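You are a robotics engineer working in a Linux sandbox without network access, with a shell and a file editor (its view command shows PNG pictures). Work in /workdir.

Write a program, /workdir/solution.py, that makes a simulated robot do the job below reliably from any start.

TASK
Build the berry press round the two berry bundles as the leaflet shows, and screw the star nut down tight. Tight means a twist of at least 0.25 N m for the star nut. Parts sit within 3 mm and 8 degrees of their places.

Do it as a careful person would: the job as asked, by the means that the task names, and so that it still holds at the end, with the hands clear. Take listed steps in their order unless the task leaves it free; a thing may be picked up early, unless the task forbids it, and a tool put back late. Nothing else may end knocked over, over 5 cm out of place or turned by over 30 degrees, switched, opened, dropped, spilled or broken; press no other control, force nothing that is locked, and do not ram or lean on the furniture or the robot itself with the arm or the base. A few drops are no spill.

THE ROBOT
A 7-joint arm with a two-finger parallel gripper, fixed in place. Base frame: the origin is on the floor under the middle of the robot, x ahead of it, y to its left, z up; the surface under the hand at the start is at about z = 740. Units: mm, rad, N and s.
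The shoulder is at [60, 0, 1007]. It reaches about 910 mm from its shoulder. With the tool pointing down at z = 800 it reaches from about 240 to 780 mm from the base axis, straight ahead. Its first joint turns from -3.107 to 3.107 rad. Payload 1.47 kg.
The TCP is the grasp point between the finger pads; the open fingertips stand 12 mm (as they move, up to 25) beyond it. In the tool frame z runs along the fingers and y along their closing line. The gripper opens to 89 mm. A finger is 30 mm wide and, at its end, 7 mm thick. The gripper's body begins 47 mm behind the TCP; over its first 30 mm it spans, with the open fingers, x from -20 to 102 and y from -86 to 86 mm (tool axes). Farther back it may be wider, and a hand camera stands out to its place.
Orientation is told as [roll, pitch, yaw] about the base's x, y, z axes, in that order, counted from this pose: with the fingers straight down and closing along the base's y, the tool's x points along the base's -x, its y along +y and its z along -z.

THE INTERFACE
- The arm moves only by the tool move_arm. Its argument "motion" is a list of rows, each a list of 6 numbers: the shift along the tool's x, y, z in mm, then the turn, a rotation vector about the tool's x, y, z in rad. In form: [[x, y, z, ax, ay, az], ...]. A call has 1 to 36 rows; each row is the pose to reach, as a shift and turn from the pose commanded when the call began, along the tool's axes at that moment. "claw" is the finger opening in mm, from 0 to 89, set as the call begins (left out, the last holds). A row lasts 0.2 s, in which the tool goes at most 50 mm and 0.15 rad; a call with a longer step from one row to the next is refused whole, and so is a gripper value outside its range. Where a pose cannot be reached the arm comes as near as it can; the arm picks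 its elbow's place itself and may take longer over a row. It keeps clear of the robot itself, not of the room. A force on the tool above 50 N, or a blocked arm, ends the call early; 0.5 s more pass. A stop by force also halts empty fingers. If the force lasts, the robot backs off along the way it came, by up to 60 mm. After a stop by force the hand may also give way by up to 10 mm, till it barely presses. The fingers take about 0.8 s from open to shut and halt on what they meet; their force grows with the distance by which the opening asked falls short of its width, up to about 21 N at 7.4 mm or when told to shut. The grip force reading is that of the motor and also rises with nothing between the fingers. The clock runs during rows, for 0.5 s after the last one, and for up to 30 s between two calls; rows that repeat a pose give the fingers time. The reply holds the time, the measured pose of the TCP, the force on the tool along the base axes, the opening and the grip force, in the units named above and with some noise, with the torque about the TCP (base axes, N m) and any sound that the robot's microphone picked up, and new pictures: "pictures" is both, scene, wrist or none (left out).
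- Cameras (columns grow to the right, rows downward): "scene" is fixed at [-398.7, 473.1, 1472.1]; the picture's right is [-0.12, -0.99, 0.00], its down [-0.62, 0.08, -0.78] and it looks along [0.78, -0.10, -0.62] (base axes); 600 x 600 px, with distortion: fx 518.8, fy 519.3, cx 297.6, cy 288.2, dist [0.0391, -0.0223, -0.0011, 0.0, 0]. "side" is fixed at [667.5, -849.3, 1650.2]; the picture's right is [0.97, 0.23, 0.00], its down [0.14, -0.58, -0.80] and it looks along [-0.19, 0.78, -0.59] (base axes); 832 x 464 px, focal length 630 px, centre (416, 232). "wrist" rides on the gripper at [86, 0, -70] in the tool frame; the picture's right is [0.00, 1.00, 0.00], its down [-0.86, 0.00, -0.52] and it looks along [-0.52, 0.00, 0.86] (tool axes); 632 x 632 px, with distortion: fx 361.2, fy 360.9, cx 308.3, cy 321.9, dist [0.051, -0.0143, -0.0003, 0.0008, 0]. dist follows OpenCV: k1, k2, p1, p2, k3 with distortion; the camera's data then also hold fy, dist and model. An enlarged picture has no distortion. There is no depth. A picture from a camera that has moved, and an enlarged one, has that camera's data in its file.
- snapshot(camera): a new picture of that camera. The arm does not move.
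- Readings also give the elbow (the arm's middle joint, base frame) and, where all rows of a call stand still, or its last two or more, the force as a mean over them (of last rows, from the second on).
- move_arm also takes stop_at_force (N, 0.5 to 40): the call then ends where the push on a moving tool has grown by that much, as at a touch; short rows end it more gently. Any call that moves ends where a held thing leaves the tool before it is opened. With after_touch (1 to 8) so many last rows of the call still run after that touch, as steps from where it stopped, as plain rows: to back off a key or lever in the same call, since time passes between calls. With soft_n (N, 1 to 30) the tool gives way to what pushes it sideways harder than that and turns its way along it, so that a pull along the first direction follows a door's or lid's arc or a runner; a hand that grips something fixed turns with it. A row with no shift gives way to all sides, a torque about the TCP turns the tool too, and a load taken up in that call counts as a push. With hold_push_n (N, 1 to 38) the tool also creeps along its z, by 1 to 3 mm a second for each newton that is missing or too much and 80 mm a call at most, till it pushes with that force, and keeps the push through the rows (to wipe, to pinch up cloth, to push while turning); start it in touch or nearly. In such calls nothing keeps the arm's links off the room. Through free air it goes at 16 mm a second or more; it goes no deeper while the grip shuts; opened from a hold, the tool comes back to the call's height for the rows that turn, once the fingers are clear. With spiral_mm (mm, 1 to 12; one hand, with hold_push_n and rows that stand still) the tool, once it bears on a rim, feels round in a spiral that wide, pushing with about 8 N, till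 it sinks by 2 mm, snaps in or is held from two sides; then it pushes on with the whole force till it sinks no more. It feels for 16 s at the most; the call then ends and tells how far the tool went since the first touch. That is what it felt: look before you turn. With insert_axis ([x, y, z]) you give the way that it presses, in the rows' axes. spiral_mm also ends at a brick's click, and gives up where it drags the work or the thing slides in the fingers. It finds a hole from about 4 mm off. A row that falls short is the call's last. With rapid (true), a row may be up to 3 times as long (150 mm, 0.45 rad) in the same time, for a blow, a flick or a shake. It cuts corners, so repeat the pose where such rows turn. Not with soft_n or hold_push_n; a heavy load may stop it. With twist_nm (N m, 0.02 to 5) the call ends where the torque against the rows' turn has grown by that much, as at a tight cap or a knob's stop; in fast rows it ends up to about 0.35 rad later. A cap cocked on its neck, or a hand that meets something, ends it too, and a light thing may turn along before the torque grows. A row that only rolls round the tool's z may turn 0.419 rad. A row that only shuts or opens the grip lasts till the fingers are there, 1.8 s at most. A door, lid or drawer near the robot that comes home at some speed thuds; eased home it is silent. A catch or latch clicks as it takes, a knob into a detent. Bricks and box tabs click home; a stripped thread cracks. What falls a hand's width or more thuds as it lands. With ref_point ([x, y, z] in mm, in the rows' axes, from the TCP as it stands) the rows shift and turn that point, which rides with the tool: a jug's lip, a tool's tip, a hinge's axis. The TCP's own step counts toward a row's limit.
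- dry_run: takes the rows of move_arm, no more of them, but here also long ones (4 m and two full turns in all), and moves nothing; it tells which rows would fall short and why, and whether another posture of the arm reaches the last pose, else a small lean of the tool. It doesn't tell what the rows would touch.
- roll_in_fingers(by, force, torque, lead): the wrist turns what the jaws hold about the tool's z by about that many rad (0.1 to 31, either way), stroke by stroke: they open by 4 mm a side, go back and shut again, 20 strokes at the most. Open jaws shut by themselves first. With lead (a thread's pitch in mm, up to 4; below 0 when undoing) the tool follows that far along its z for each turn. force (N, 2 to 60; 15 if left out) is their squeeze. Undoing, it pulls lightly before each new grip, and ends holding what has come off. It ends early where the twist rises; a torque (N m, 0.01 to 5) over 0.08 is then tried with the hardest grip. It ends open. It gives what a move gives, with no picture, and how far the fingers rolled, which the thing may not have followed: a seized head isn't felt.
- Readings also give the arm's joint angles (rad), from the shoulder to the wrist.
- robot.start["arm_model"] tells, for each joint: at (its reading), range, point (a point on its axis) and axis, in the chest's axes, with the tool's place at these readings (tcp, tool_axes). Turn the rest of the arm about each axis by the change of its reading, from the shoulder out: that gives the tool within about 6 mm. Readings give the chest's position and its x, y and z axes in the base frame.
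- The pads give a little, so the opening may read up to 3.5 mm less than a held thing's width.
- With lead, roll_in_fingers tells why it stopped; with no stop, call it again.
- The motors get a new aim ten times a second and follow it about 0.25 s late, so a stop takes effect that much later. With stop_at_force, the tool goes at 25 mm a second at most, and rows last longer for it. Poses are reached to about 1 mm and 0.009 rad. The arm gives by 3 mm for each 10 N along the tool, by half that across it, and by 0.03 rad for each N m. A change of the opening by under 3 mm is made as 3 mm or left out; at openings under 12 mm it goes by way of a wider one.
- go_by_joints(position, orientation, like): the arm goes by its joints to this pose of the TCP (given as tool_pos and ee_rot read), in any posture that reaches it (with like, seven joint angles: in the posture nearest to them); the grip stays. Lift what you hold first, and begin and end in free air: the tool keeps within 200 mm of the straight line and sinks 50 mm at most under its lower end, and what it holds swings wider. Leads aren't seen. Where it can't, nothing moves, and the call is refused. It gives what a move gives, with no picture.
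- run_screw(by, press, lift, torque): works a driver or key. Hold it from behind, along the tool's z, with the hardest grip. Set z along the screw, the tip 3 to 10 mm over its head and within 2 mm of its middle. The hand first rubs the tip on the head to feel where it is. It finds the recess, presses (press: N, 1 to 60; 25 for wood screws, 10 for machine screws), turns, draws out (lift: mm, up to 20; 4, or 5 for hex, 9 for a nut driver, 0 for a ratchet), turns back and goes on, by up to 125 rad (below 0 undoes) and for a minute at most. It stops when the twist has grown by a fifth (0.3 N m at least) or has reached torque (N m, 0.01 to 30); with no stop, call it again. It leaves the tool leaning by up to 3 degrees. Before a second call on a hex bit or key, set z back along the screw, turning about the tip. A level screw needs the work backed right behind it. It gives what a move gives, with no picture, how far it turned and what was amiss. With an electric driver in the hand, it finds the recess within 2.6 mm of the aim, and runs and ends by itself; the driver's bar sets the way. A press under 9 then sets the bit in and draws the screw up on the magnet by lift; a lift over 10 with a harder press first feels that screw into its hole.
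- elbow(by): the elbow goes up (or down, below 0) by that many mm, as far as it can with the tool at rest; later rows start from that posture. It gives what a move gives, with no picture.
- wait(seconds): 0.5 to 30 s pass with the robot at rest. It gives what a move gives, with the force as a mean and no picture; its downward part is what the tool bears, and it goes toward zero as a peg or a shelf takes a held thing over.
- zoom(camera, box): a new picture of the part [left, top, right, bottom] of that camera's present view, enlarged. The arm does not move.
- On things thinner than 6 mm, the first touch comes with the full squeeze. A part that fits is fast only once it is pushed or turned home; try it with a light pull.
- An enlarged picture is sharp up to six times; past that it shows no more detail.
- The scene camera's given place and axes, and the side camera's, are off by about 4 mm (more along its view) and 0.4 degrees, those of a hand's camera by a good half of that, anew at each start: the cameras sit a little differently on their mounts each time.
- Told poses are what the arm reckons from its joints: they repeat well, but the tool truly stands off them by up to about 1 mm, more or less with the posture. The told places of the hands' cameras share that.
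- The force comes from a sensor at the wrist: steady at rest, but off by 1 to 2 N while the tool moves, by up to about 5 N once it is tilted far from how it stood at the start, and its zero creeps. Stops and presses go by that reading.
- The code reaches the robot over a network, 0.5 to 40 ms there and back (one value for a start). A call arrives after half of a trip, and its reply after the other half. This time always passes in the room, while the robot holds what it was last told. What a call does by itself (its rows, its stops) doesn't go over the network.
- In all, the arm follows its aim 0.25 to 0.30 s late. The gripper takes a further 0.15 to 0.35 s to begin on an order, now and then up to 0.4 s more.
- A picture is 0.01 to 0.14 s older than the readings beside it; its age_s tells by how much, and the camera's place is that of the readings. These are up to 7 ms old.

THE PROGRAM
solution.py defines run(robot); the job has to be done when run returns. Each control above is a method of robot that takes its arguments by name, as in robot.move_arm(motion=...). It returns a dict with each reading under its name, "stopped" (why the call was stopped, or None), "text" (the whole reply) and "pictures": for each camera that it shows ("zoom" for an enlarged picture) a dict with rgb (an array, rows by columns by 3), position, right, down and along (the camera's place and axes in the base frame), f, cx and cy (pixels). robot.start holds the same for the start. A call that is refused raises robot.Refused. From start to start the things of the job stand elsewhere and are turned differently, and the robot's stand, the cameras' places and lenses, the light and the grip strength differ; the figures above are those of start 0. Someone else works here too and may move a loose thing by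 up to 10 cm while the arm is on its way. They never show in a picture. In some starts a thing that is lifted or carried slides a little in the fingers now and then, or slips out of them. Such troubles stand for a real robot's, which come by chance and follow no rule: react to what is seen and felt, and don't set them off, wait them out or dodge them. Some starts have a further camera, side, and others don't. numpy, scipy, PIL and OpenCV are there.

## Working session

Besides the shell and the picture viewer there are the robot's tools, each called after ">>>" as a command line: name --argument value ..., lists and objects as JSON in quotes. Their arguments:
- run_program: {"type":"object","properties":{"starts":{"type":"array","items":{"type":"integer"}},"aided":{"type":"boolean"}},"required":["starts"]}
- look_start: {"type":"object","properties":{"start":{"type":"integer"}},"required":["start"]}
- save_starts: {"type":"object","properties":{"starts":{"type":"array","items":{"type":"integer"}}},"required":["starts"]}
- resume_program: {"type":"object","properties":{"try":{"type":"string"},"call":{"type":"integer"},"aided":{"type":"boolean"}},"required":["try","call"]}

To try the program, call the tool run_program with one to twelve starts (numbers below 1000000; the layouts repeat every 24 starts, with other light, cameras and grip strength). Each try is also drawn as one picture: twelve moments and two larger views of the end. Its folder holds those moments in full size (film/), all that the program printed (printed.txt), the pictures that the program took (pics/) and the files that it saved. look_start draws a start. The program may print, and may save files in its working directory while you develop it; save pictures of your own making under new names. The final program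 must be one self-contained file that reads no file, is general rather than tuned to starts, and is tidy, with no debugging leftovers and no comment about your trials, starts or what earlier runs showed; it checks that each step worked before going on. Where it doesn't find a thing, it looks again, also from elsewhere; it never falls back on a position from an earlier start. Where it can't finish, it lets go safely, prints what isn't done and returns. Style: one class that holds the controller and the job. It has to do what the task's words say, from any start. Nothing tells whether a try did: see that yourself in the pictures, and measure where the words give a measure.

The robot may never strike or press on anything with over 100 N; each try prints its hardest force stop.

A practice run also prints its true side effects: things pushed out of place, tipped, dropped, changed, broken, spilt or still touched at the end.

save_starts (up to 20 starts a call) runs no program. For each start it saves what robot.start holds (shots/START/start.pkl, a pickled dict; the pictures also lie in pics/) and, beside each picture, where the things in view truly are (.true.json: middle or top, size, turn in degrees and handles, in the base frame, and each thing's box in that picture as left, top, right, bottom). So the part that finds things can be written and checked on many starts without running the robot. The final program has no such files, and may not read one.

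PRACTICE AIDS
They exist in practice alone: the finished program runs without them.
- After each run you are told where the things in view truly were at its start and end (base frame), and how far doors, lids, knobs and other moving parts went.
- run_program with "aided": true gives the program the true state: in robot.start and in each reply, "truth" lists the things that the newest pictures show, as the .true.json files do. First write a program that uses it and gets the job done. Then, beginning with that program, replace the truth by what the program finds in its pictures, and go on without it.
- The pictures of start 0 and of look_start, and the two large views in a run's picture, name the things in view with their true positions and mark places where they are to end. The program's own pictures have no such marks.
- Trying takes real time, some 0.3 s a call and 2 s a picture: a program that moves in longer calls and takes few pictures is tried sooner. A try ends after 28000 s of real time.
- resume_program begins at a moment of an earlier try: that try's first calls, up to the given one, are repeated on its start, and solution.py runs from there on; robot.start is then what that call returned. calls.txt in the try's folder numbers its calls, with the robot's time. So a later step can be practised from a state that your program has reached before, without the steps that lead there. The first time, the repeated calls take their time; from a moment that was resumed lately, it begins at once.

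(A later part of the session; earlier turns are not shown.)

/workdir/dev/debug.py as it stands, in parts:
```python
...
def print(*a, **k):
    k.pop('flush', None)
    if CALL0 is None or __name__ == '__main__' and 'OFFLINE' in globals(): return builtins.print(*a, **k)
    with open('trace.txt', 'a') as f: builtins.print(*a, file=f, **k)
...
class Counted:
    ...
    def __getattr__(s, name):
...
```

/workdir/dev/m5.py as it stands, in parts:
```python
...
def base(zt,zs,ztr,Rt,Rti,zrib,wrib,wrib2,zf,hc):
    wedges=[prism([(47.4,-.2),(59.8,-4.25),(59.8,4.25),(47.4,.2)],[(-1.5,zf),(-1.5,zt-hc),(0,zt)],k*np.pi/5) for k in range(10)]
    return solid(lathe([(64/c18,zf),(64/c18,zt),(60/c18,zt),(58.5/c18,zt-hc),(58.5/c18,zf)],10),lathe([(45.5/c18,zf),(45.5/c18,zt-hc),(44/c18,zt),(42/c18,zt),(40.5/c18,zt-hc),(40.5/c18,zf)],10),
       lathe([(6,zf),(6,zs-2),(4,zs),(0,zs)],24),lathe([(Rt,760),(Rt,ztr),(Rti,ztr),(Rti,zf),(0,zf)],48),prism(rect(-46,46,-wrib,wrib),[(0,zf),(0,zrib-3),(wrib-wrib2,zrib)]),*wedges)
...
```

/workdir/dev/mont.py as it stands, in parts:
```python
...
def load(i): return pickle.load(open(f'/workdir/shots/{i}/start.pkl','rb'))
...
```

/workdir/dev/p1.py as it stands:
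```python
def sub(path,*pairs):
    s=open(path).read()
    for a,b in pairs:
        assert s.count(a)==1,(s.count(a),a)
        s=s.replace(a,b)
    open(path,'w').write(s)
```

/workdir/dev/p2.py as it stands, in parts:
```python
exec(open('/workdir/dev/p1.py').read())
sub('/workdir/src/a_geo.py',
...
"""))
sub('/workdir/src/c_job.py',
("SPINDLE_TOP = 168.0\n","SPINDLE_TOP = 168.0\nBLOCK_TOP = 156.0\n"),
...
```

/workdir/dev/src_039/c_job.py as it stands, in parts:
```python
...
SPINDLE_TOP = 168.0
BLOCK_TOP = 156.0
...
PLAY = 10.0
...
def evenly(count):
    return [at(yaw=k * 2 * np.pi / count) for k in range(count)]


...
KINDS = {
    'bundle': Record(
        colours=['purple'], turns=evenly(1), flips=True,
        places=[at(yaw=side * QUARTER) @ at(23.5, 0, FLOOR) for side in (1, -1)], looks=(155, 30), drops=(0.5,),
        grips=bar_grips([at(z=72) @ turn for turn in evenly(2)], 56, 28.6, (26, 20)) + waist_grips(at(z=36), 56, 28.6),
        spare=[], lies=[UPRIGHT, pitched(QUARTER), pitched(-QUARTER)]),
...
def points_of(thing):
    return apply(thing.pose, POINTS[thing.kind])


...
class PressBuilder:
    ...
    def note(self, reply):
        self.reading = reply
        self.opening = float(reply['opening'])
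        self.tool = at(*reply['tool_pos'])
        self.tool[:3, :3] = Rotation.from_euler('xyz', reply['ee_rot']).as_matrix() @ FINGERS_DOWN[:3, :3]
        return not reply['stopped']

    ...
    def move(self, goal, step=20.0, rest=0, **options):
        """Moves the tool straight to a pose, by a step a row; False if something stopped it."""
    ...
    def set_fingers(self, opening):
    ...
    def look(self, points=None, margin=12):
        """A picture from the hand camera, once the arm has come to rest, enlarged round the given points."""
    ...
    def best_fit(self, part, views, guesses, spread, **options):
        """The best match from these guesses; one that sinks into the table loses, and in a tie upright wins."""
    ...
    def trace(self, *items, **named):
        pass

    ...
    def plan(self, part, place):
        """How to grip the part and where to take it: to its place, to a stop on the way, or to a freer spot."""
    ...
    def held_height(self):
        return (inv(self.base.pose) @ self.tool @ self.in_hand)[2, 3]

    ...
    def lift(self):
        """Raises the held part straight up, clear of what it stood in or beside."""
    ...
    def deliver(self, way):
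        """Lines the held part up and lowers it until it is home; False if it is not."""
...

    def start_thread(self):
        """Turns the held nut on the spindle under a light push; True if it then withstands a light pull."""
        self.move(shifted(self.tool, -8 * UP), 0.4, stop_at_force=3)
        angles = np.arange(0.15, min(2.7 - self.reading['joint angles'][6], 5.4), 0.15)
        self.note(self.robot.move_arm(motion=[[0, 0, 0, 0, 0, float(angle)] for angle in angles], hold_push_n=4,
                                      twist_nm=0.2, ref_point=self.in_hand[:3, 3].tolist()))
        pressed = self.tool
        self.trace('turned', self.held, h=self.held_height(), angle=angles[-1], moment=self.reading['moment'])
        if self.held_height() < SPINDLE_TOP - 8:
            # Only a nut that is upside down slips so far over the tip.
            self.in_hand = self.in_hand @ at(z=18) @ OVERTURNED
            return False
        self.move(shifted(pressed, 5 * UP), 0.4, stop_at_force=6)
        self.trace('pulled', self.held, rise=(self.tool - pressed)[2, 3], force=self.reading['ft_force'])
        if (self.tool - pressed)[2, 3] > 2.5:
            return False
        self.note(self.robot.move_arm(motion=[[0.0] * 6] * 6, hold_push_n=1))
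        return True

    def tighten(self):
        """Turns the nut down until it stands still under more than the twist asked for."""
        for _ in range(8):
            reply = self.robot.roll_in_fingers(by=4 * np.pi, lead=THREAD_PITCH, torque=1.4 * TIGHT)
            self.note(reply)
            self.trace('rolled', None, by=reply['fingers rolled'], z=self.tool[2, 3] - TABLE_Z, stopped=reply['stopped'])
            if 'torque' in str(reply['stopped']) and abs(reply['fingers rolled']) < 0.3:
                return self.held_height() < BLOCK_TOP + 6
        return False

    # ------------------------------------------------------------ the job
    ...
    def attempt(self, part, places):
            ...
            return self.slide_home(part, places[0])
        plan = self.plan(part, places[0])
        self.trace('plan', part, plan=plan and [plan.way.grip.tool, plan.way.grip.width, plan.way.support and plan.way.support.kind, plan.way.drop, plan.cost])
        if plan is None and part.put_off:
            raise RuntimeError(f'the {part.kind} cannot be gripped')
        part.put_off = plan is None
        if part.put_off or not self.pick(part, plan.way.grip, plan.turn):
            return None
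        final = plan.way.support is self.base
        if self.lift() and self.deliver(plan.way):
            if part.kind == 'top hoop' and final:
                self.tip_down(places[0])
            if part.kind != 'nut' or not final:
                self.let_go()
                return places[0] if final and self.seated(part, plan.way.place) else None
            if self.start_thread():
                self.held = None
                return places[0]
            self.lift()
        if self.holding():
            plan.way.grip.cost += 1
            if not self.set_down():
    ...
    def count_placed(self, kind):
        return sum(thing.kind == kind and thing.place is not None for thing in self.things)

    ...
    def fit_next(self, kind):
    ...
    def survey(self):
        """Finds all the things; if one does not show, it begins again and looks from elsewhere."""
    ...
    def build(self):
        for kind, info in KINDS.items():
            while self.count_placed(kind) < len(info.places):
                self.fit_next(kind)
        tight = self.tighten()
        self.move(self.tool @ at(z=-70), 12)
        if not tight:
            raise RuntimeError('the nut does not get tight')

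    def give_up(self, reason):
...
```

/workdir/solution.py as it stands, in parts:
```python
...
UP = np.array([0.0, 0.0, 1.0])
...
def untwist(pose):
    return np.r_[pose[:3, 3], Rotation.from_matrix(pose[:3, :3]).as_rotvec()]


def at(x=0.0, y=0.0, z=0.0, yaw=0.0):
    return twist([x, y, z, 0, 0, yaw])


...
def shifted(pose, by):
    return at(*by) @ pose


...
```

View /workdir/runs/040_start269/film.png

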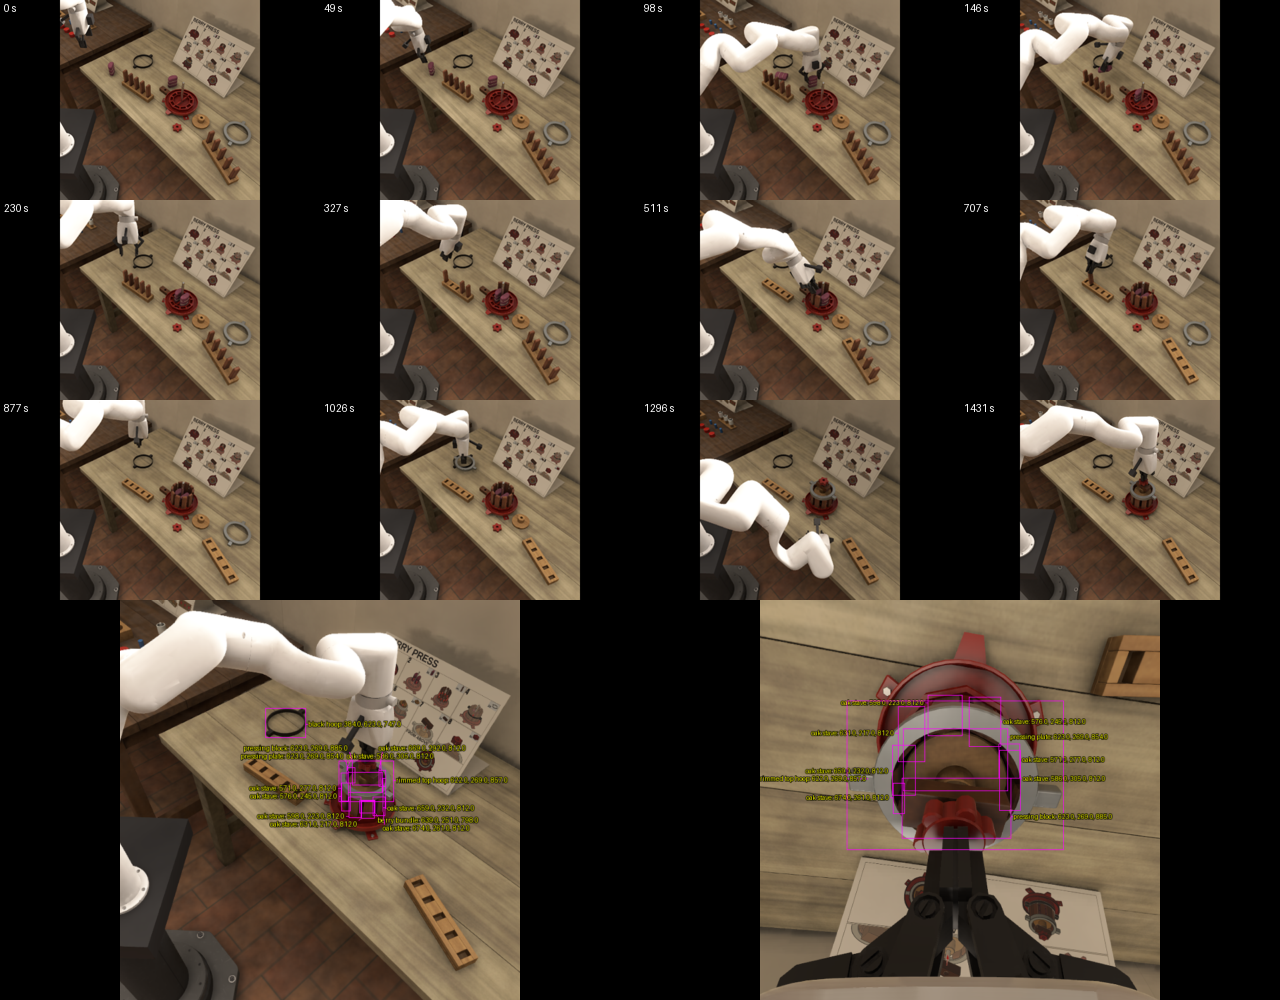

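```bash
cd /workdir; grep -h "rolled" runs/*/printed.txt | sed -E 's/.*stopped//' | cut -c1-150 | sed -E 's/[0-9]+(\.[0-9]+)?/N/g' | sort | uniq -c | sort -rn | head; grep -h "rolled" runs/036_start24[0-3]/printed.txt | cut -c1-200; cat dev/m_all.py | head -70; cat dev/build.py; sed -n 184,244p src/c_job.py; sed -n 366,415p src/c_job.py;  sed -n 488,502p src/c_job.py
```

```text
      9 fingers rolled: N
def main(b):
    if not STATE: b.survey(); print('mount', short(untwist(b.mount)), 'base', untwist(b.base.pose)[[0,1,2]], np.degrees(yaw_of(b.base.pose)))
    b.build()
"""build.py final | build.py MAINFILE [try call]"""
import sys,base64
src=''.join(open(f'/workdir/src/{n}.py').read() for n in ('a_geo','b_vis','c_job'))
if sys.argv[1]=='final':
    import re
    src=re.sub(r'(?m)^ *self\.trace\(.*\n','',src).replace("    def trace(self, *items, **named):\n        pass\n\n",'')
    assert 'trace' not in src
else:
    state,call='',0
    if len(sys.argv)>2:
        call=int(sys.argv[3]); state=base64.b64encode(open(f'/workdir/runs/{sys.argv[2]}/'+(sys.argv[4] if len(sys.argv)>4 else f's{call:04d}.pkl'),'rb').read()).decode()
    src+=open('/workdir/dev/debug.py').read()+f'\nSTATE={state!r}\nCALL0={call}\n'+open(sys.argv[1]).read()
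open('/workdir/solution.py','w').write(src)
def alike(kind):
    """The motions that leave a part of this kind looking the same."""
    flip = at(z=POINTS[kind][:, 2].max()) @ OVERTURNED
    return KINDS[kind].turns + [flip @ turn for turn in KINDS[kind].turns if KINDS[kind].flips]


def middle(kind, pose):
    return apply(pose, UP * POINTS[kind][:, 2].max() / 2)


def grounded(kind, pose):
    """The pose, raised as far as the part would reach into the table."""
    return shifted(pose, UP * max(0, TABLE_Z - apply(pose, POINTS[kind])[:, 2].min()))


def spun(mesh, pose, yaw):
    """A pose turned about the upright through the mesh's middle."""
    pivot = at(*apply(pose, UP * mesh.faces[:, :3, 2].max() / 2))
    return pivot @ at(yaw=yaw) @ inv(pivot) @ pose


def nearest_lies(kind, pose):
    """The ways to put a part on the table, the nearest to this pose first; its present way, if askew, last."""
    def nearness(lie):
        return max(lie[2, :3] @ (pose @ turn)[2, :3] for turn in alike(kind))

    lies = sorted(KINDS[kind].lies, key=nearness, reverse=True)
    return lies + ([pose] if 0.9 < nearness(lies[0]) < 0.999 else [])


def resting(kind, lie, spot):
    """The pose of a part that lies in this way on the table, its middle over a spot."""
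    points = apply(lie, POINTS[kind])
    return shifted(lie, np.r_[spot[:2] - (points.min(0) + points.max(0))[:2] / 2, TABLE_Z - points[:, 2].min()])


def pose_of(way):
    """Where a way or a stop leaves its part."""
    return way.support.pose @ way.place if way.support else way.place


def points_of(thing):
    return apply(thing.pose, POINTS[thing.kind])


def faces_of(things):
    return np.concatenate([NO_FACES] + [moved(MESHES[thing.kind], thing.pose).faces for thing in things])


def box_gap(boxes, points):
    """The least distance between points and boxes, up to 20 mm."""
    low, high = boxes[:, 0::2], boxes[:, 1::2]
    points = points[((points > low.min(0) - 20) & (points < high.max(0) + 20)).all(1)][:, None]
    return np.sqrt((np.maximum(0, np.maximum(low - points, points - high)) ** 2).sum(2).min(initial=400))


def box_corners(boxes):
    return np.concatenate([boxes[:, list(picks)] for picks in product((0, 1), (2, 3), (4, 5))])


class PressBuilder:
    def obstacles(self, without=None):
        return np.concatenate([np.zeros((0, 3))] + [points_of(thing) for thing in self.others(without)])

    def clearance(self, tool, boxes, points):
        return min(box_gap(boxes, apply(inv(tool), points)), apply(tool, box_corners(boxes))[:, 2].min() - TABLE_Z)

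    def route(self, goal):
        """Poses by which the arm, turning its joints evenly, gets to the goal without touching anything."""
        points = self.obstacles(self.held)
        boxes, tree = hand_boxes(self.opening), cKDTree(points)

        def room(joints):
            tool, _, arm = self.forward(joints)
            gaps = [self.clearance(tool, boxes, points), norm(points[::8] - arm[5], axis=1).min(initial=999) - 65]
            if self.held:
                load = apply(tool @ self.in_hand, POINTS[self.held.kind])
                gaps += [tree.query(load, distance_upper_bound=20)[0].min(), load[:, 2].min() - TABLE_Z]
            return min(gaps)

        def raised(tool, z):
            inward = unit((self.shoulder - tool[:3, 3]) * [1, 1, 0])
            for pull in (0, 25, 60, 110):
                pose = shifted(tool, UP * (z - tool[2, 3]) + pull * inward)
                if self.posture(pose) is not None:
                    return [pose]
            return []

        def clear(first, last):
            count = int(np.abs(last - first) @ LEVERS / 25) + 2
            ends = [(0.7 * room(end), self.forward(end)[0][:3, 3]) for end in (first, last)]
            for joints in np.linspace(first, last, count + 1)[1:-1]:
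                spot = self.forward(joints)[0][:3, 3]
                if room(joints) < min(15, *(gap + 0.06 * norm(spot - end) for gap, end in ends)):
                    return False
            return True

        if self.posture(goal) is None:
            return None
        for z in (0, 900, 950, 1000, 1050, 1100, 1160):
            poses = [pose for end in (self.tool, goal) if z > end[2, 3] + 15 for pose in raised(end, z)] + [goal]
            joints = [np.array(self.reading['joint angles'])] + [self.posture(pose) for pose in poses]
            if all(room(via) >= 15 for via in joints[1:-1]) and all(clear(*leg) for leg in zip(joints, joints[1:])):
                return poses
        return None

    def travel(self, goal):
        poses = self.route(goal)
        return poses is not None and all(self.swing(self.posture(pose)) for pose in poses)

    # ------------------------------------------------------------ camera
        return np.minimum(within, REACH - norm(points - self.shoulder[:2], axis=-1))

    def bearing(self, spot):
        return np.arctan2(*(spot - self.shoulder)[1::-1])

    def others(self, thing):
        return [other for other in self.things if other is not thing and other.pose is not None]

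    def near(self, thing, spot=None):
        """The faces of the things that may stand in front of this one."""
        spot = thing.pose[:3, 3] if spot is None else spot
        return faces_of(other for other in self.others(thing) if norm((other.pose[:3, 3] - spot)[:2]) < 330)

    # ------------------------------------------------------------ finding the things
grep: runs/036_start24[0-3]/printed.txt: No such file or directory
```

```bash
cd /workdir; cat dev/debug.py; ls dev/m_*; cat dev/p1.py; ls runs/036_start243 runs/037_start243 | head -20
```

```text
import pickle, time, base64, traceback, builtins
def print(*a, **k):
    k.pop('flush', None)
    if CALL0 is None or __name__ == '__main__' and 'OFFLINE' in globals(): return builtins.print(*a, **k)
    with open('trace.txt', 'a') as f: builtins.print(*a, file=f, **k)
np.set_printoptions(suppress=True, linewidth=220, precision=2)
NAMES = {'berry bundle': 'bundle', 'oak stave': 'stave', 'black hoop': 'black hoop', 'rimmed top hoop': 'top hoop', 'pressing plate': 'plate', 'pressing block': 'block'}
def yaw_of(pose): return np.arctan2(pose[1, 0], pose[0, 0])
def short(v):
    if isinstance(v, (float, np.floating)): return f'{v:.2f}'
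    if isinstance(v, np.ndarray) and v.shape == (6,): return '[%.1f %.1f %.1f | %.1f %.1f %.1f]' % (*v[:3], *np.degrees(v[3:]))
    if isinstance(v, np.ndarray) and v.shape == (4, 4): return '<%.0f %.0f %.0f y%.0f t%.0f>' % (*v[:3, 3], np.degrees(yaw_of(v)), np.degrees(np.arccos(np.clip(abs(v[2, 2]), 0, 1))))
    if isinstance(v, (list, tuple, np.ndarray)): return '[' + ' '.join(short(x) for x in v) + ']'
    if isinstance(v, Record): return '{' + ' '.join(f'{k}={short(x)}' for k, x in vars(v).items() if x is not None and not (k == 'grip' and hasattr(v, 'drop')) and k not in ('turn',)) + '}'
    return str(v)
class Counted:
    def __init__(s, robot): s.r = robot; s.n = CALL0; s.start = robot.start; s.Refused = robot.Refused; s.truth = None; s.t = 0
    def __getattr__(s, name):
        def call(**kw):
            s.n += 1
            try: r = getattr(s.r, name)(**kw)
            except s.Refused as e: print(f'  #{s.n} REFUSED', name, str(e)[:200]); raise
            if r.get('truth'): s.truth = r['truth']
            s.t = r.get('time', s.t)
            if r.get('stopped'): print(f'  #{s.n} STOP', name, str(r['stopped'])[:150], r.get('ft_force'))
            for k in r:
                if 'sound' in k or 'hear' in k: print(f'  #{s.n} SOUND', r[k])
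            if name == 'roll_in_fingers' and 'fingers rolled' not in r:
                print('KEYS', list(r)); r['fingers rolled'] = float(r['text'].split('fingers rolled:')[1].split()[0])
            return r
        return call
class Debug(PressBuilder):
    shots = 0
    def view_of(self, picture):
        v = super().view_of(picture); v.rgb = picture['rgb']; return v
    def look(self, *a, **k):
        v = super().look(*a, **k); self.shots += 1; v.n = self.robot.n; v.tool = self.tool; v.opening = self.opening
        pickle.dump(dict(rgb=v.rgb, camera=v.camera, focal=v.focal, centre=v.centre, tool=self.tool, opening=self.opening, state=self.state(), truth=self.robot.truth), open(f'v{v.n:04d}.pkl', 'wb'))
        return v
    def state(self):
        keep = [(t, getattr(t, 'views', [])) for t in self.things]
        for t, _ in keep: t.views = []
        try: return self.state_()
        finally:
            for t, v in keep: t.views = v
    def state_(self):
        return pickle.dumps({k: v for k, v in vars(self).items() if k not in ('robot', 'reading', 'lens', 'tool', 'opening') and not callable(v)} | dict(lens_=(self.lens.focal, self.lens.centre)))
    def trace(self, tag, thing=None, view=None, pose=None, **named):
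        line = f'#{self.robot.n} t{self.robot.t:.0f} {tag} {thing.kind if thing else ""} ' + ' '.join(f'{k}={short(v)}' for k, v in named.items())
        if view is not None and pose is not None:
            if tag in ('inspect', 'found', 'surveyed'): line += ' ' + short(pose)
            if self.robot.truth and thing.kind in NAMES.values():
                mid = apply(pose, UP * MESHES[thing.kind].faces[:, :3, 2].max() / 2)
                c = [t for t in self.robot.truth if NAMES.get(t['name']) == thing.kind]
                if c:
                    t = min(c, key=lambda t: norm(mid - t['centre'])); line += f" | err {short(mid - t['centre'])} yaw {np.degrees(wrapped(2*(yaw_of(pose)-np.radians(t['yaw'])))/2 if thing.kind != 'bundle' else wrapped(yaw_of(pose)-np.radians(t['yaw']))):.0f} tilt {t['tilt']}/{np.degrees(np.arccos(np.clip(pose[2, 2], -1, 1))):.0f}"
            im = getattr(view, 'im', None)
            if im is None: im = view.im = np.ascontiguousarray(view.rgb[:, :, ::-1]); cv2.putText(im, f'{view.n} {tag}', (4, 18), 0, .6, (0, 255, 255), 2)
            P, _ = visible_edges(moved(MESHES[thing.kind], pose), view.camera[:3, 3], np.concatenate([view.hand, self.near(thing, pose[:3, 3])]), 1.5)
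            for u, w in project(view, P): cv2.circle(im, (int(round(np.clip(u, -9, 999))), int(round(np.clip(w, -9, 999)))), 1 if tag != 'base' else 0, (0, 255, 0) if tag != 'base' else (255, 255, 0), -1)
            cv2.imwrite(f'o{view.n:04d}.jpg', im)
        print(line, flush=True)
    def fit_next(self, kind):
        open(f's{self.robot.n:04d}.pkl', 'wb').write(self.state()); print(f'== #{self.robot.n} {kind} cpu {time.process_time():.0f}')
        return super().fit_next(kind)
def run(robot):
    r = Counted(robot)
    if STATE:
        b = Debug.__new__(Debug); d = pickle.loads(base64.b64decode(STATE)); f, c = d.pop('lens_'); vars(b).update(d); b.robot = r
        b.lens = Record(focal=f, centre=c, tone=np.zeros((632, 632, 3))); b.note(robot.start)
    else:
        b = Debug(r)
    try: main(b); builtins.print('DONE')
    except Exception as e: print(traceback.format_exc()); builtins.print('FAILED', repr(e))
    open('s_end.pkl', 'wb').write(b.state())
dev/m_3st.py
dev/m_a.png
dev/m_all.py
dev/m_b.png
dev/m_drop.py
dev/m_drop2.py
dev/m_near.py
dev/m_nut.py
dev/m_plate.py
dev/m_r233.py
dev/m_slide.py
dev/m_survey.py
dev/m_x1.py
def sub(path,*pairs):
    s=open(path).read()
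    for a,b in pairs:
        assert s.count(a)==1,(s.count(a),a)
        s=s.replace(a,b)
    open(path,'w').write(s)
runs/036_start243:

runs/037_start243:
```

```bash
cd /workdir; for s in 268 269; do python -c "
import json;d=json.load(open('runs/039_start$s/pics/000_wrist.json'));print({k:d[k] for k in d if k in('f','fx','cx','cy','dist')})"; done
cat > /tmp/e.py <<'E'
exec(open('/workdir/dev/p1.py').read())
sub('/workdir/src/c_job.py',
('''        pressed = self.tool
        self.trace('turned', self.held, h=self.held_height(), angle=angles[-1], moment=self.reading['moment'])
''','''        self.trace('turned', self.held, h=self.held_height(), angle=angles[-1], moment=self.reading['moment'])
'''),
('''            return False
        self.move(shifted(pressed, 5 * UP), 0.4, stop_at_force=6)
        self.trace('pulled', self.held, rise=(self.tool - pressed)[2, 3], force=self.reading['ft_force'])
        if (self.tool - pressed)[2, 3] > 2.5:
            return False
        self.note(self.robot.move_arm(motion=[[0.0] * 6] * 6, hold_push_n=1))
        return True
''','''            return False
        return self.threaded()
'''),
('''    def start_thread(self):
        """Turns the held nut on the spindle under a light push; True if it then withstands a light pull."""
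''','''    def threaded(self):
        """Whether the held nut sits on the spindle and withstands a light pull."""
        start = self.tool
        if norm((start @ self.in_hand - self.base.pose)[:2, 3]) > 5:
            return False
        self.move(shifted(start, 5 * UP), 0.4, stop_at_force=6)
        self.trace('pulled', self.held, rise=(self.tool - start)[2, 3], force=self.reading['ft_force'])
        if (self.tool - start)[2, 3] > 2.5:
            return False
        self.note(self.robot.move_arm(motion=[[0.0] * 6] * 6, hold_push_n=1))
        return True

    def start_thread(self):
        """Turns the held nut on the spindle under a light push; True if the thread has taken it."""
'''),
('''        """Turns the nut down until it stands still under more than the twist asked for."""
''','''        """Turns the nut down until it stands still under more than the twist asked for; False if the jaws lose it."""
'''),
('''            if 'torque' in str(reply['stopped']) and abs(reply['fingers rolled']) < 0.3:
                return self.held_height() < BLOCK_TOP + 6
        return False
''','''            if self.opening < self.grip_width - 7:
                break
            if 'torque' in str(reply['stopped']) and abs(reply['fingers rolled']) < 0.3:
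                return self.held_height() < BLOCK_TOP + 6
        return False

    def measure_nut(self):
        """Measures how far down the spindle the nut has got, from above it; the nut then counts as loose again."""
        nut = next(thing for thing in self.things if thing.kind == 'nut')
        self.set_fingers(self.grip_width + PLAY)
        view = self.look(points_of(nut), 50)
        guesses = [self.base.pose @ at(z=z) @ turn
                   for z, turn in product(np.linspace(BLOCK_TOP, SPINDLE_TOP, 3), evenly(36)[:6])]
        match = self.best_fit(nut, [view], guesses, [1, 1, 4, 0.02, 0.02, 0.1])
        self.trace('nut', nut, view, match.pose, quality=match.quality, off=untwist(inv(self.base.pose) @ match.pose))
        nut.pose, nut.place = match.pose, None
'''),
('''        final = plan.way.support is self.base
        if self.lift() and self.deliver(plan.way):
''','''        final = plan.way.support is self.base
        if part.kind == 'nut' and final and self.threaded():
            self.held = None
            return places[0]
        if self.lift() and self.deliver(plan.way):
'''),
('''        for kind, info in KINDS.items():
            while self.count_placed(kind) < len(info.places):
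                self.fit_next(kind)
        tight = self.tighten()
        self.move(self.tool @ at(z=-70), 12)
        if not tight:
            raise RuntimeError('the nut does not get tight')
''','''        """Puts the parts in and tightens the nut, which is taken anew if it does not get tight."""
        for _ in range(4):
            for kind, info in KINDS.items():
                while self.count_placed(kind) < len(info.places):
                    self.fit_next(kind)
            tight = self.tighten()
            self.move(self.tool @ at(z=-70), 12)
            if tight:
                return
            self.measure_nut()
        raise RuntimeError('the nut does not get tight')
'''))
E
python /tmp/e.py
cat > dev/m_lose.py <<'E'
def main(b):
    b.survey()
    roll, count = b.robot.__getattr__('roll_in_fingers'), [0]
    variant = int(b.base.pose[0, 3] // 35) % 2
    def faulty(**kw):
        count[0] += 1
        if count[0] in ((1, 3) if variant else (2, 5)):
            b.note(roll(**{**kw, 'by': 2.0 + count[0]}))
            print('INJECT at', count[0], b.tool[2, 3], b.opening)
            b.move(shifted(b.tool, 19 * UP), 5)
        r = roll(**kw)
        print('  roll', r['tool_pos'], r['opening'], r['fingers rolled'], r.get('strokes'), r['stopped'], r['ft_force'], r['moment'])
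        return r
    b.robot.roll_in_fingers = faulty
    b.build()
    b.measure_nut()
E
python dev/build.py dev/m_lose.py; python -c "import ast;ast.parse(open('solution.py').read())"
```

```text
{'f': 361.2, 'cx': 308.3, 'cy': 321.9, 'dist': [0.051, -0.0143, -0.0003, 0.0008, 0]}
{'f': 361.2, 'cx': 308.3, 'cy': 321.9, 'dist': [0.051, -0.0143, -0.0003, 0.0008, 0]}
```

>>> run_program --starts '[269,265,267,279]' --aided true

```text
start 269: the program ran to its end; ended at 1506 s after 737 calls; force stops 0; side effects: none; picture: runs/041_start269/film.png
truly, at the start (base frame, mm): berry bundle middle [574.0, 413.0, 776.0], turned 115.0 degrees; berry bundle middle [204.0, 505.0, 776.0], turned 178.0 degrees; oak stave middle [309.0, 413.0, 798.0], turned -39.0 degrees; oak stave middle [343.0, 385.0, 798.0], turned -39.0 degrees; oak stave middle [377.0, 357.0, 798.0], turned -39.0 degrees; oak stave middle [412.0, 330.0, 798.0], turned -39.0 degrees; oak stave middle [446.0, 302.0, 798.0], turned -39.0 degrees; oak stave middle [742.0, 33.0, 798.0], turned -65.0 degrees; oak stave middle [761.0, -7.0, 798.0], turned -65.0 degrees; oak stave middle [780.0, -46.0, 798.0], turned -65.0 degrees; oak stave middle [798.0, -86.0, 798.0], turned -65.0 degrees; oak stave middle [817.0, -126.0, 798.0], turned -65.0 degrees; black hoop middle [385.0, 622.0, 747.0], turned -129.0 degrees; rimmed top hoop middle [885.0, 97.0, 748.0], turned 54.0 degrees; pressing plate middle [718.0, 158.0, 760.0], turned 138.0 degrees; pressing block middle [536.0, 356.0, 751.0], turned 136.0 degrees
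truly, at the end (base frame, mm): berry bundle middle [640.0, 253.0, 798.0], turned -45.0 degrees; berry bundle middle [606.0, 286.0, 798.0], turned 135.0 degrees; oak stave middle [586.0, 305.0, 812.0], turned 135.0 degrees; oak stave middle [646.0, 315.0, 812.0], turned -117.0 degrees; oak stave middle [614.0, 320.0, 812.0], turned 99.0 degrees; oak stave middle [571.0, 276.0, 812.0], turned -8.0 degrees; oak stave middle [576.0, 245.0, 812.0], turned 27.0 degrees; oak stave middle [599.0, 222.0, 812.0], turned -117.0 degrees; oak stave middle [631.0, 218.0, 812.0], turned -81.0 degrees; oak stave middle [659.0, 232.0, 812.0], turned -45.0 degrees; oak stave middle [673.0, 260.0, 812.0], turned -9.0 degrees; oak stave middle [668.0, 292.0, 812.0], turned -153.0 degrees; black hoop middle [622.0, 270.0, 787.0], turned 135.0 degrees; rimmed top hoop middle [622.0, 268.0, 857.0], turned 136.0 degrees; pressing plate middle [622.0, 269.0, 854.0], turned 149.0 degrees; pressing block middle [622.0, 269.0, 885.0], turned 135.0 degrees
DONE

start 265: the program ran to its end; ended at 1023 s after 522 calls; force stops 0; side effects: none; picture: runs/041_start265/film.png
truly, at the start (base frame, mm): berry bundle middle [351.0, 388.0, 776.0], turned -70.0 degrees; berry bundle middle [133.0, 670.0, 776.0], turned -39.0 degrees; oak stave middle [161.0, 546.0, 798.0], turned -30.0 degrees; oak stave middle [199.0, 524.0, 798.0], turned -30.0 degrees; oak stave middle [237.0, 502.0, 798.0], turned -30.0 degrees; oak stave middle [276.0, 480.0, 798.0], turned -30.0 degrees; oak stave middle [314.0, 458.0, 798.0], turned -30.0 degrees; oak stave middle [565.0, 110.0, 798.0], turned -52.0 degrees; oak stave middle [592.0, 75.0, 798.0], turned -52.0 degrees; oak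 stave middle [619.0, 40.0, 798.0], turned -52.0 degrees; oak stave middle [646.0, 5.0, 798.0], turned -52.0 degrees; oak stave middle [672.0, -30.0, 798.0], turned -52.0 degrees; black hoop middle [344.0, 708.0, 747.0], turned -63.0 degrees; rimmed top hoop middle [704.0, 268.0, 748.0], turned 103.0 degrees; pressing plate middle [835.0, 111.0, 760.0], turned -65.0 degrees; pressing block middle [385.0, 263.0, 751.0], turned -131.0 degrees
truly, at the end (base frame, mm): berry bundle middle [499.0, 391.0, 798.0], turned 135.0 degrees; berry bundle middle [532.0, 358.0, 798.0], turned -45.0 degrees; oak stave middle [524.0, 324.0, 812.0], turned -81.0 degrees; oak stave middle [492.0, 328.0, 812.0], turned -118.0 degrees; oak stave middle [465.0, 383.0, 812.0], turned -8.0 degrees; oak stave middle [480.0, 411.0, 812.0], turned -45.0 degrees; oak stave middle [508.0, 426.0, 812.0], turned -81.0 degrees; oak stave middle [540.0, 421.0, 812.0], turned 63.0 degrees; oak stave middle [470.0, 351.0, 812.0], turned 27.0 degrees; oak stave middle [553.0, 338.0, 812.0], turned -45.0 degrees; oak stave middle [567.0, 366.0, 812.0], turned -9.0 degrees; oak stave middle [563.0, 398.0, 812.0], turned 27.0 degrees; black hoop middle [516.0, 375.0, 787.0], turned -45.0 degrees; rimmed top hoop middle [516.0, 375.0, 857.0], turned 135.0 degrees; pressing plate middle [516.0, 375.0, 854.0], turned -32.0 degrees; pressing block middle [516.0, 374.0, 885.0], turned -45.0 degrees
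DONE

start 267: the program ran to its end; ended at 1180 s after 578 calls; force stops 0; side effects: none; picture: runs/041_start267/film.png
truly, at the start (base frame, mm): berry bundle middle [186.0, 579.0, 776.0], turned -123.0 degrees; berry bundle middle [523.0, 421.0, 776.0], turned 62.0 degrees; oak stave middle [232.0, 364.0, 798.0], turned -43.0 degrees; oak stave middle [264.0, 334.0, 798.0], turned -43.0 degrees; oak stave middle [296.0, 304.0, 798.0], turned -43.0 degrees; oak stave middle [329.0, 274.0, 798.0], turned -43.0 degrees; oak stave middle [361.0, 244.0, 798.0], turned -43.0 degrees; oak stave middle [578.0, 102.0, 798.0], turned -45.0 degrees; oak stave middle [609.0, 71.0, 798.0], turned -45.0 degrees; oak stave middle [640.0, 39.0, 798.0], turned -45.0 degrees; oak stave middle [671.0, 8.0, 798.0], turned -45.0 degrees; oak stave middle [701.0, -23.0, 798.0], turned -45.0 degrees; black hoop middle [358.0, 503.0, 747.0], turned -25.0 degrees; rimmed top hoop middle [707.0, 200.0, 748.0], turned -118.0 degrees; pressing plate middle [849.0, 125.0, 760.0], turned 50.0 degrees; pressing block middle [165.0, 485.0, 751.0], turned -150.0 degrees
truly, at the end (base frame, mm): berry bundle middle [500.0, 322.0, 798.0], turned 134.0 degrees; berry bundle middle [533.0, 287.0, 798.0], turned -45.0 degrees; oak stave middle [470.0, 281.0, 812.0], turned -152.0 degrees; oak stave middle [465.0, 312.0, 812.0], turned -9.0 degrees; oak stave middle [509.0, 355.0, 812.0], turned -81.0 degrees; oak stave middle [540.0, 350.0, 812.0], turned -117.0 degrees; oak stave middle [480.0, 341.0, 812.0], turned -45.0 degrees; oak stave middle [493.0, 259.0, 812.0], turned 63.0 degrees; oak stave middle [525.0, 253.0, 812.0], turned 99.0 degrees; oak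 stave middle [553.0, 267.0, 812.0], turned -46.0 degrees; oak stave middle [568.0, 296.0, 812.0], turned -10.0 degrees; oak stave middle [563.0, 328.0, 812.0], turned 27.0 degrees; black hoop middle [517.0, 306.0, 787.0], turned -45.0 degrees; rimmed top hoop middle [516.0, 305.0, 857.0], turned -45.0 degrees; pressing plate middle [517.0, 304.0, 854.0], turned 60.0 degrees; pressing block middle [516.0, 305.0, 885.0], turned 135.0 degrees
DONE

start 279: the program ran to its end; ended at 1121 s after 580 calls; force stops 0; side effects: none; picture: runs/041_start279/film.png
truly, at the start (base frame, mm): berry bundle middle [713.0, 18.0, 776.0], turned 59.0 degrees; berry bundle middle [679.0, 367.0, 776.0], turned 1.0 degrees; oak stave middle [486.0, 339.0, 798.0], turned -105.0 degrees; oak stave middle [475.0, 297.0, 798.0], turned -105.0 degrees; oak stave middle [463.0, 254.0, 798.0], turned -105.0 degrees; oak stave middle [452.0, 212.0, 798.0], turned -105.0 degrees; oak stave middle [440.0, 169.0, 798.0], turned -105.0 degrees; oak stave middle [516.0, -247.0, 798.0], turned -91.0 degrees; oak stave middle [515.0, -291.0, 798.0], turned -91.0 degrees; oak stave middle [514.0, -335.0, 798.0], turned -91.0 degrees; oak stave middle [513.0, -379.0, 798.0], turned -91.0 degrees; oak stave middle [512.0, -423.0, 798.0], turned -91.0 degrees; black hoop middle [658.0, 152.0, 747.0], turned -176.0 degrees; rimmed top hoop middle [674.0, -201.0, 748.0], turned -151.0 degrees; pressing plate middle [634.0, -450.0, 760.0], turned -165.0 degrees; pressing block middle [479.0, 65.0, 751.0], turned 119.0 degrees
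truly, at the end (base frame, mm): berry bundle middle [630.0, -27.0, 798.0], turned 90.0 degrees; berry bundle middle [630.0, -73.0, 798.0], turned -91.0 degrees; oak stave middle [600.0, -92.0, 812.0], turned -125.0 degrees; oak stave middle [599.0, -8.0, 812.0], turned 127.0 degrees; oak stave middle [630.0, 2.0, 812.0], turned 90.0 degrees; oak stave middle [661.0, -8.0, 812.0], turned -126.0 degrees; oak stave middle [679.0, -34.0, 812.0], turned -162.0 degrees; oak stave middle [581.0, -34.0, 812.0], turned -18.0 degrees; oak stave middle [580.0, -66.0, 812.0], turned 19.0 degrees; oak stave middle [630.0, -102.0, 812.0], turned -90.0 degrees; oak stave middle [660.0, -92.0, 812.0], turned -55.0 degrees; oak stave middle [679.0, -66.0, 812.0], turned -18.0 degrees; black hoop middle [630.0, -49.0, 787.0], turned 90.0 degrees; rimmed top hoop middle [630.0, -48.0, 857.0], turned -91.0 degrees; pressing plate middle [630.0, -50.0, 854.0], turned -125.0 degrees; pressing block middle [630.0, -50.0, 885.0], turned 90.0 degrees
DONE
```

```bash
cd /workdir; for s in 269 265 267 279; do echo "=== $s"; awk '/^== .* nut/{f=1} f' runs/041_start$s/trace.txt | grep -v "rolled  by\| confirm \|STOP roll" | cut -c1-215; done
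```

```text
=== 269
== #665 nut cpu 241
#670 t1240 inspect nut quality=0.98 share=0.78 <600 113 740 y38 t0>
#670 t1240 plan nut plan=[<0 0 31 y180 t0> 43 base 0.00 0.74]
#679 t1251 gripped nut width=43 opening=43.20 force=27.70
#684 t1258 held nut quality=0.95 slid=[-0.1 0.3 -0.4 | 0.0 0.2 -0.5]
#684 t1258 base base quality=0.75 off=[0.2 0.6 1.4 | 0.0 -0.0 -0.1]
#686 t1262 lowered nut left=[-0.34 -0.10 0.15] force=[-1.60 0.70 -1.30]
  #687 STOP move_arm stopped in row 6: the force on the tool changed by as much as was asked; the commanded pose now lies on the row's line, as far along as the tool got [-1.6, -0.3, -2.2]
#688 t1271 turned nut h=166.11 angle=5.10 moment=[0.02 -0.12 0.05]
  #689 STOP move_arm stopped in row 12: the force on the tool changed by as much as was asked; the commanded pose now lies on the row's line, as far along as the tool got [-2.4, -2.2, 0.5]
#689 t1274 pulled nut rise=-0.10 force=[-2.40 -2.20 0.50]
INJECT at 1 936.0 64.5
  roll [623.1, 267.9, 954.6] 0.0 0.0 0 the jaws are shut, and hold nothing [-2.1, 0.4, 0.3] [-0.07, -0.32, 0.02]
#697 t1308 nut nut quality=0.95 off=[0.2 -0.7 165.6 | -0.1 -0.1 15.5]
== #697 nut cpu 244
#700 t1312 inspect nut quality=0.98 share=0.87 <622 269 905 y61 t0>
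#700 t1312 plan nut plan=[<0 0 28 y180 t0> 43 base 0.00 0.60]
#708 t1321 gripped nut width=43 opening=43.20 force=27.60
  #709 STOP move_arm stopped in row 11: the force on the tool changed by as much as was asked; the commanded pose now lies on the row's line, as far along as the tool got [-2.8, 0.0, 0.4]
#709 t1324 pulled nut rise=0.00 force=[-2.80 0.00 0.40]
  roll [621.8, 267.8, 928.9] 64.5 12.566 5 None [-1.9, 0.5, 0.4] [-0.08, -0.29, 0.0]
INJECT at 3 928.7 64.5
  roll [622.8, 267.9, 947.1] 0.0 0.0 0 the jaws are shut, and hold nothing [-1.9, 0.4, 0.2] [-0.06, -0.31, -0.01]
#718 t1418 nut nut quality=0.97 off=[0.7 -0.1 159.5 | -0.1 -0.1 29.9]
== #718 nut cpu 247
#721 t1422 inspect nut quality=0.96 share=0.82 <622 269 899 y76 t0>
#721 t1422 plan nut plan=[<0 0 28 y180 t0> 43 base 0.00 0.42]
#729 t1432 gripped nut width=43 opening=43.20 force=28.00
  #730 STOP move_arm stopped in row 10: the force on the tool changed by as much as was asked; the commanded pose now lies on the row's line, as far along as the tool got [-2.9, 0.0, 0.5]
#730 t1434 pulled nut rise=0.00 force=[-2.90 0.00 0.50]
  roll [622.4, 268.2, 925.2] 64.5 11.764 6 the twist at the wrist rose to the torque asked for [-2.1, 0.1, 0.1] [-0.03, -0.31, 0.01]
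  roll [621.9, 268.3, 925.3] 64.5 0.0 2 the twist at the wrist rose to the torque asked for [-2.1, 0.3, 0.0] [-0.06, -0.31, 0.0]
#737 t1506 nut nut quality=0.95 off=[0.4 -0.3 156.1 | 0.2 -0.3 56.1]
=== 265
== #433 nut cpu 152
#436 t737 inspect nut quality=0.98 share=0.80 <460 246 740 y14 t0>
#436 t737 plan nut plan=[<0 0 28 y180 t0> 43 base 0.00 0.99]
#445 t749 gripped nut width=43 opening=43.30 force=27.80
#449 t754 held nut quality=0.95 slid=[1.0 0.3 -0.6 | -0.1 0.1 0.2]
#450 t757 lowered nut left=[0.29 0.39 0.69] force=[1.40 -0.30 1.00]
#455 t762 inspect nut quality=0.98 share=0.78 <436 175 741 y-60 t0>
#455 t762 plan nut plan=[<0 0 31 y180 t0> 43 base 0.00 0.82]
#463 t771 gripped nut width=43 opening=43.30 force=27.20
#468 t778 held nut quality=0.94 slid=[0.3 0.2 -1.0 | -0.1 0.6 0.2]
#468 t778 base base quality=0.68 off=[0.1 0.5 1.6 | 0.0 -0.0 -0.0]
#470 t781 lowered nut left=[0.37 -0.23 -0.28] force=[1.00 -0.30 -0.80]
  #471 STOP move_arm stopped in row 8: the force on the tool changed by as much as was asked; the commanded pose now lies on the row's line, as far along as the tool got [0.2, -0.4, -1.6]
#472 t790 turned nut h=165.47 angle=4.80 moment=[-0.02 0.14 0.06]
  #473 STOP move_arm stopped in row 11: the force on the tool changed by as much as was asked; the commanded pose now lies on the row's line, as far along as the tool got [0.2, -0.4, -2.7]
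#473 t792 pulled nut rise=0.10 force=[0.20 -0.40 -2.70]
  roll [516.5, 374.4, 934.5] 64.2 12.566 5 None [0.7, -0.4, 0.5] [0.06, 0.1, 0.01]
INJECT at 2 934.1 64.2
  roll [517.0, 374.3, 952.3] 0.0 0.0 0 the jaws are shut, and hold nothing [0.6, -0.1, 0.7] [0.04, 0.09, 0.01]
#482 t883 nut nut quality=0.98 off=[0.4 0.1 160.4 | 0.2 -0.1 36.1]
== #482 nut cpu 158
#485 t886 inspect nut quality=0.95 share=0.81 <516 374 900 y82 t0>
#485 t886 plan nut plan=[<0 0 31 y180 t0> 43 base 0.00 1.01]
#493 t896 gripped nut width=43 opening=43.30 force=27.90
  #494 STOP move_arm stopped in row 10: the force on the tool changed by as much as was asked; the commanded pose now lies on the row's line, as far along as the tool got [-0.2, -0.9, 0.9]
#494 t898 pulled nut rise=0.00 force=[-0.20 -0.90 0.90]
  roll [515.9, 373.7, 929.4] 64.2 12.566 5 None [0.5, 0.1, 1.2] [-0.01, 0.06, 0.02]
  roll [516.3, 374.2, 928.1] 65.0 3.159 3 the twist at the wrist rose to the torque asked for [0.5, 0.2, 1.2] [-0.02, 0.06, 0.02]
INJECT at 5 927.9 65.0
  roll [516.0, 374.7, 947.0] 0.0 0.0 0 the jaws are shut, and hold nothing [0.5, -0.1, 1.0] [0.02, 0.06, 0.02]
#504 t990 nut nut quality=0.95 off=[0.0 -0.3 156.6 | 0.2 0.4 -3.9]
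== #504 nut cpu 160
#507 t994 inspect nut quality=0.97 share=0.82 <516 374 896 y41 t0>
#507 t994 plan nut plan=[<0 0 31 y180 t0> 43 base 0.00 1.14]
#515 t1003 gripped nut width=43 opening=43.30 force=27.90
  #516 STOP move_arm stopped in row 9: the force on the tool changed by as much as was asked; the commanded pose now lies on the row's line, as far along as the tool got [-0.3, -1.5, 1.1]
#516 t1005 pulled nut rise=0.10 force=[-0.30 -1.50 1.10]
  roll [516.0, 374.4, 926.6] 65.0 0.0 2 the twist at the wrist rose to the torque asked for [0.6, -0.2, 0.9] [0.04, 0.07, 0.02]
#522 t1023 nut nut quality=0.97 off=[0.5 -0.1 156.1 | -0.0 0.3 -3.6]
=== 267
== #507 nut cpu 223
#510 t900 inspect nut quality=0.98 share=0.78 <443 132 740 y28 t0>
#510 t900 plan nut plan=[<0 0 28 y180 t0> 43 base 0.00 0.76]
#519 t910 gripped nut width=43 opening=43.10 force=26.00
#524 t917 held nut quality=0.95 slid=[0.1 0.1 0.3 | -0.1 0.1 0.0]
#524 t917 base base quality=0.68 off=[0.4 0.1 1.5 | 0.0 -0.0 -0.1]
#526 t921 lowered nut left=[0.06 0.10 -0.26] force=[-0.80 -0.70 -0.50]
  #527 STOP move_arm stopped in row 8: the force on the tool changed by as much as was asked; the commanded pose now lies on the row's line, as far along as the tool got [-2.0, -1.9, 0.1]
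#528 t930 turned nut h=165.40 angle=4.95 moment=[0.19 -0.16 0.05]
  #529 STOP move_arm stopped in row 12: the force on the tool changed by as much as was asked; the commanded pose now lies on the row's line, as far along as the tool got [-1.9, -2.6, -1.2]
#529 t933 pulled nut rise=0.00 force=[-1.90 -2.60 -1.20]
  roll [516.5, 303.5, 929.7] 64.4 12.566 5 None [-1.3, -0.9, 0.6] [0.12, -0.22, 0.0]
INJECT at 2 928.9 64.4
  roll [517.1, 304.0, 947.9] 0.0 0.0 0 the jaws are shut, and hold nothing [-1.3, -1.1, 0.8] [0.15, -0.21, 0.01]
#538 t1025 nut nut quality=0.97 off=[0.3 0.1 160.4 | 0.0 -0.2 27.9]
== #538 nut cpu 226
#541 t1028 inspect nut quality=0.95 share=0.82 <517 304 900 y74 t0>
#541 t1028 plan nut plan=[<0 0 28 y180 t0> 43 base 0.00 0.47]
#549 t1038 gripped nut width=43 opening=43.10 force=25.80
  #550 STOP move_arm stopped in row 9: the force on the tool changed by as much as was asked; the commanded pose now lies on the row's line, as far along as the tool got [-2.0, -1.4, 0.7]
#550 t1040 pulled nut rise=0.00 force=[-2.00 -1.40 0.70]
  roll [516.6, 303.7, 924.4] 64.4 12.566 5 None [-1.4, -0.7, 1.0] [0.09, -0.23, 0.0]
  roll [515.9, 303.5, 924.2] 64.7 3.543 4 the twist at the wrist rose to the torque asked for [-1.3, -0.6, 0.9] [0.07, -0.21, 0.0]
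INJECT at 5 924.4 64.7
  roll [515.8, 303.8, 943.7] 0.0 0.0 0 the jaws are shut, and hold nothing [-1.4, -0.4, 0.7] [0.04, -0.23, 0.0]
#560 t1146 nut nut quality=0.97 off=[0.3 0.1 155.8 | 0.0 0.2 58.1]
== #560 nut cpu 229
#563 t1150 inspect nut quality=0.97 share=0.92 <517 304 896 y103 t0>
#563 t1150 plan nut plan=[<0 0 28 y180 t0> 43 base 0.00 1.08]
#571 t1160 gripped nut width=43 opening=43.10 force=25.60
  #572 STOP move_arm stopped in row 10: the force on the tool changed by as much as was asked; the commanded pose now lies on the row's line, as far along as the tool got [-1.8, -0.2, 0.8]
#572 t1162 pulled nut rise=0.10 force=[-1.80 -0.20 0.80]
  roll [517.3, 303.7, 923.2] 64.7 0.0 2 the twist at the wrist rose to the torque asked for [-1.7, -0.2, 0.6] [0.02, -0.27, 0.01]
#578 t1180 nut nut quality=0.97 off=[0.1 -0.0 155.9 | -0.1 0.2 -1.3]
=== 279
== #508 nut cpu 180
#512 t842 inspect nut quality=0.98 share=0.85 <424 -91 740 y27 t0>
#512 t842 plan nut plan=[<0 0 28 y180 t0> 43 base 0.00 1.20]
#521 t854 gripped nut width=43 opening=43.20 force=27.60
#526 t862 held nut quality=0.95 slid=[-0.2 -0.2 -0.5 | 0.1 0.1 -0.3]
#526 t862 base base quality=0.66 off=[0.0 0.0 -0.1 | -0.0 -0.0 -0.4]
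#528 t865 lowered nut left=[-0.21 0.12 -1.45] force=[0.90 -0.60 -2.80]
  #529 STOP move_arm stopped in row 7: the force on the tool changed by as much as was asked; the commanded pose now lies on the row's line, as far along as the tool got [-0.1, 0.0, -0.1]
#530 t874 turned nut h=165.27 angle=4.80 moment=[-0.24 -0.14 0.06]
  #531 STOP move_arm stopped in row 12: the force on the tool changed by as much as was asked; the commanded pose now lies on the row's line, as far along as the tool got [-0.5, 0.5, -3.6]
#531 t877 pulled nut rise=0.00 force=[-0.50 0.50 -3.60]
  roll [630.7, -50.0, 930.7] 64.4 12.566 5 None [0.1, 0.3, -0.4] [-0.05, 0.0, 0.02]
INJECT at 2 930.3 64.4
  roll [630.2, -50.6, 949.1] 0.0 0.0 0 the jaws are shut, and hold nothing [0.2, 0.3, 0.0] [-0.05, 0.02, 0.02]
#540 t969 nut nut quality=0.96 off=[-0.2 0.3 161.0 | 0.2 -0.2 40.7]
== #540 nut cpu 184
#543 t972 inspect nut quality=0.97 share=0.82 <630 -50 902 y41 t0>
#543 t972 plan nut plan=[<0 0 28 y180 t0> 43 base 0.00 0.48]
#551 t982 gripped nut width=43 opening=43.20 force=26.90
  #552 STOP move_arm stopped in row 13: the force on the tool changed by as much as was asked; the commanded pose now lies on the row's line, as far along as the tool got [0.2, 0.1, -0.2]
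#552 t985 pulled nut rise=0.00 force=[0.20 0.10 -0.20]
  roll [629.8, -50.2, 925.8] 64.4 12.566 5 None [-0.1, 0.2, -0.2] [-0.05, -0.03, 0.01]
  roll [630.1, -50.6, 925.0] 64.8 3.718 4 the twist at the wrist rose to the torque asked for [-0.1, 0.3, -0.4] [-0.05, -0.03, 0.01]
INJECT at 5 924.9 64.8
  roll [630.5, -50.3, 943.9] 0.0 0.0 0 the jaws are shut, and hold nothing [0.0, 0.0, -0.6] [-0.01, -0.03, 0.02]
#562 t1086 nut nut quality=0.97 off=[-0.0 0.4 156.4 | 0.3 -0.3 -3.8]
== #562 nut cpu 186
#565 t1090 inspect nut quality=0.98 share=0.78 <630 -50 897 y-4 t0>
#565 t1090 plan nut plan=[<0 0 28 y180 t0> 43 base 0.00 0.81]
#573 t1101 gripped nut width=43 opening=43.20 force=27.70
  #574 STOP move_arm stopped in row 9: the force on the tool changed by as much as was asked; the commanded pose now lies on the row's line, as far along as the tool got [0.8, 0.4, -0.2]
#574 t1103 pulled nut rise=0.10 force=[0.80 0.40 -0.20]
  roll [630.3, -50.8, 924.1] 64.4 0.017 2 the twist at the wrist rose to the torque asked for [-0.1, 0.1, -0.6] [-0.02, -0.03, 0.02]
#580 t1121 nut nut quality=0.92 off=[-0.4 -0.1 156.1 | 0.0 0.1 55.6]
```

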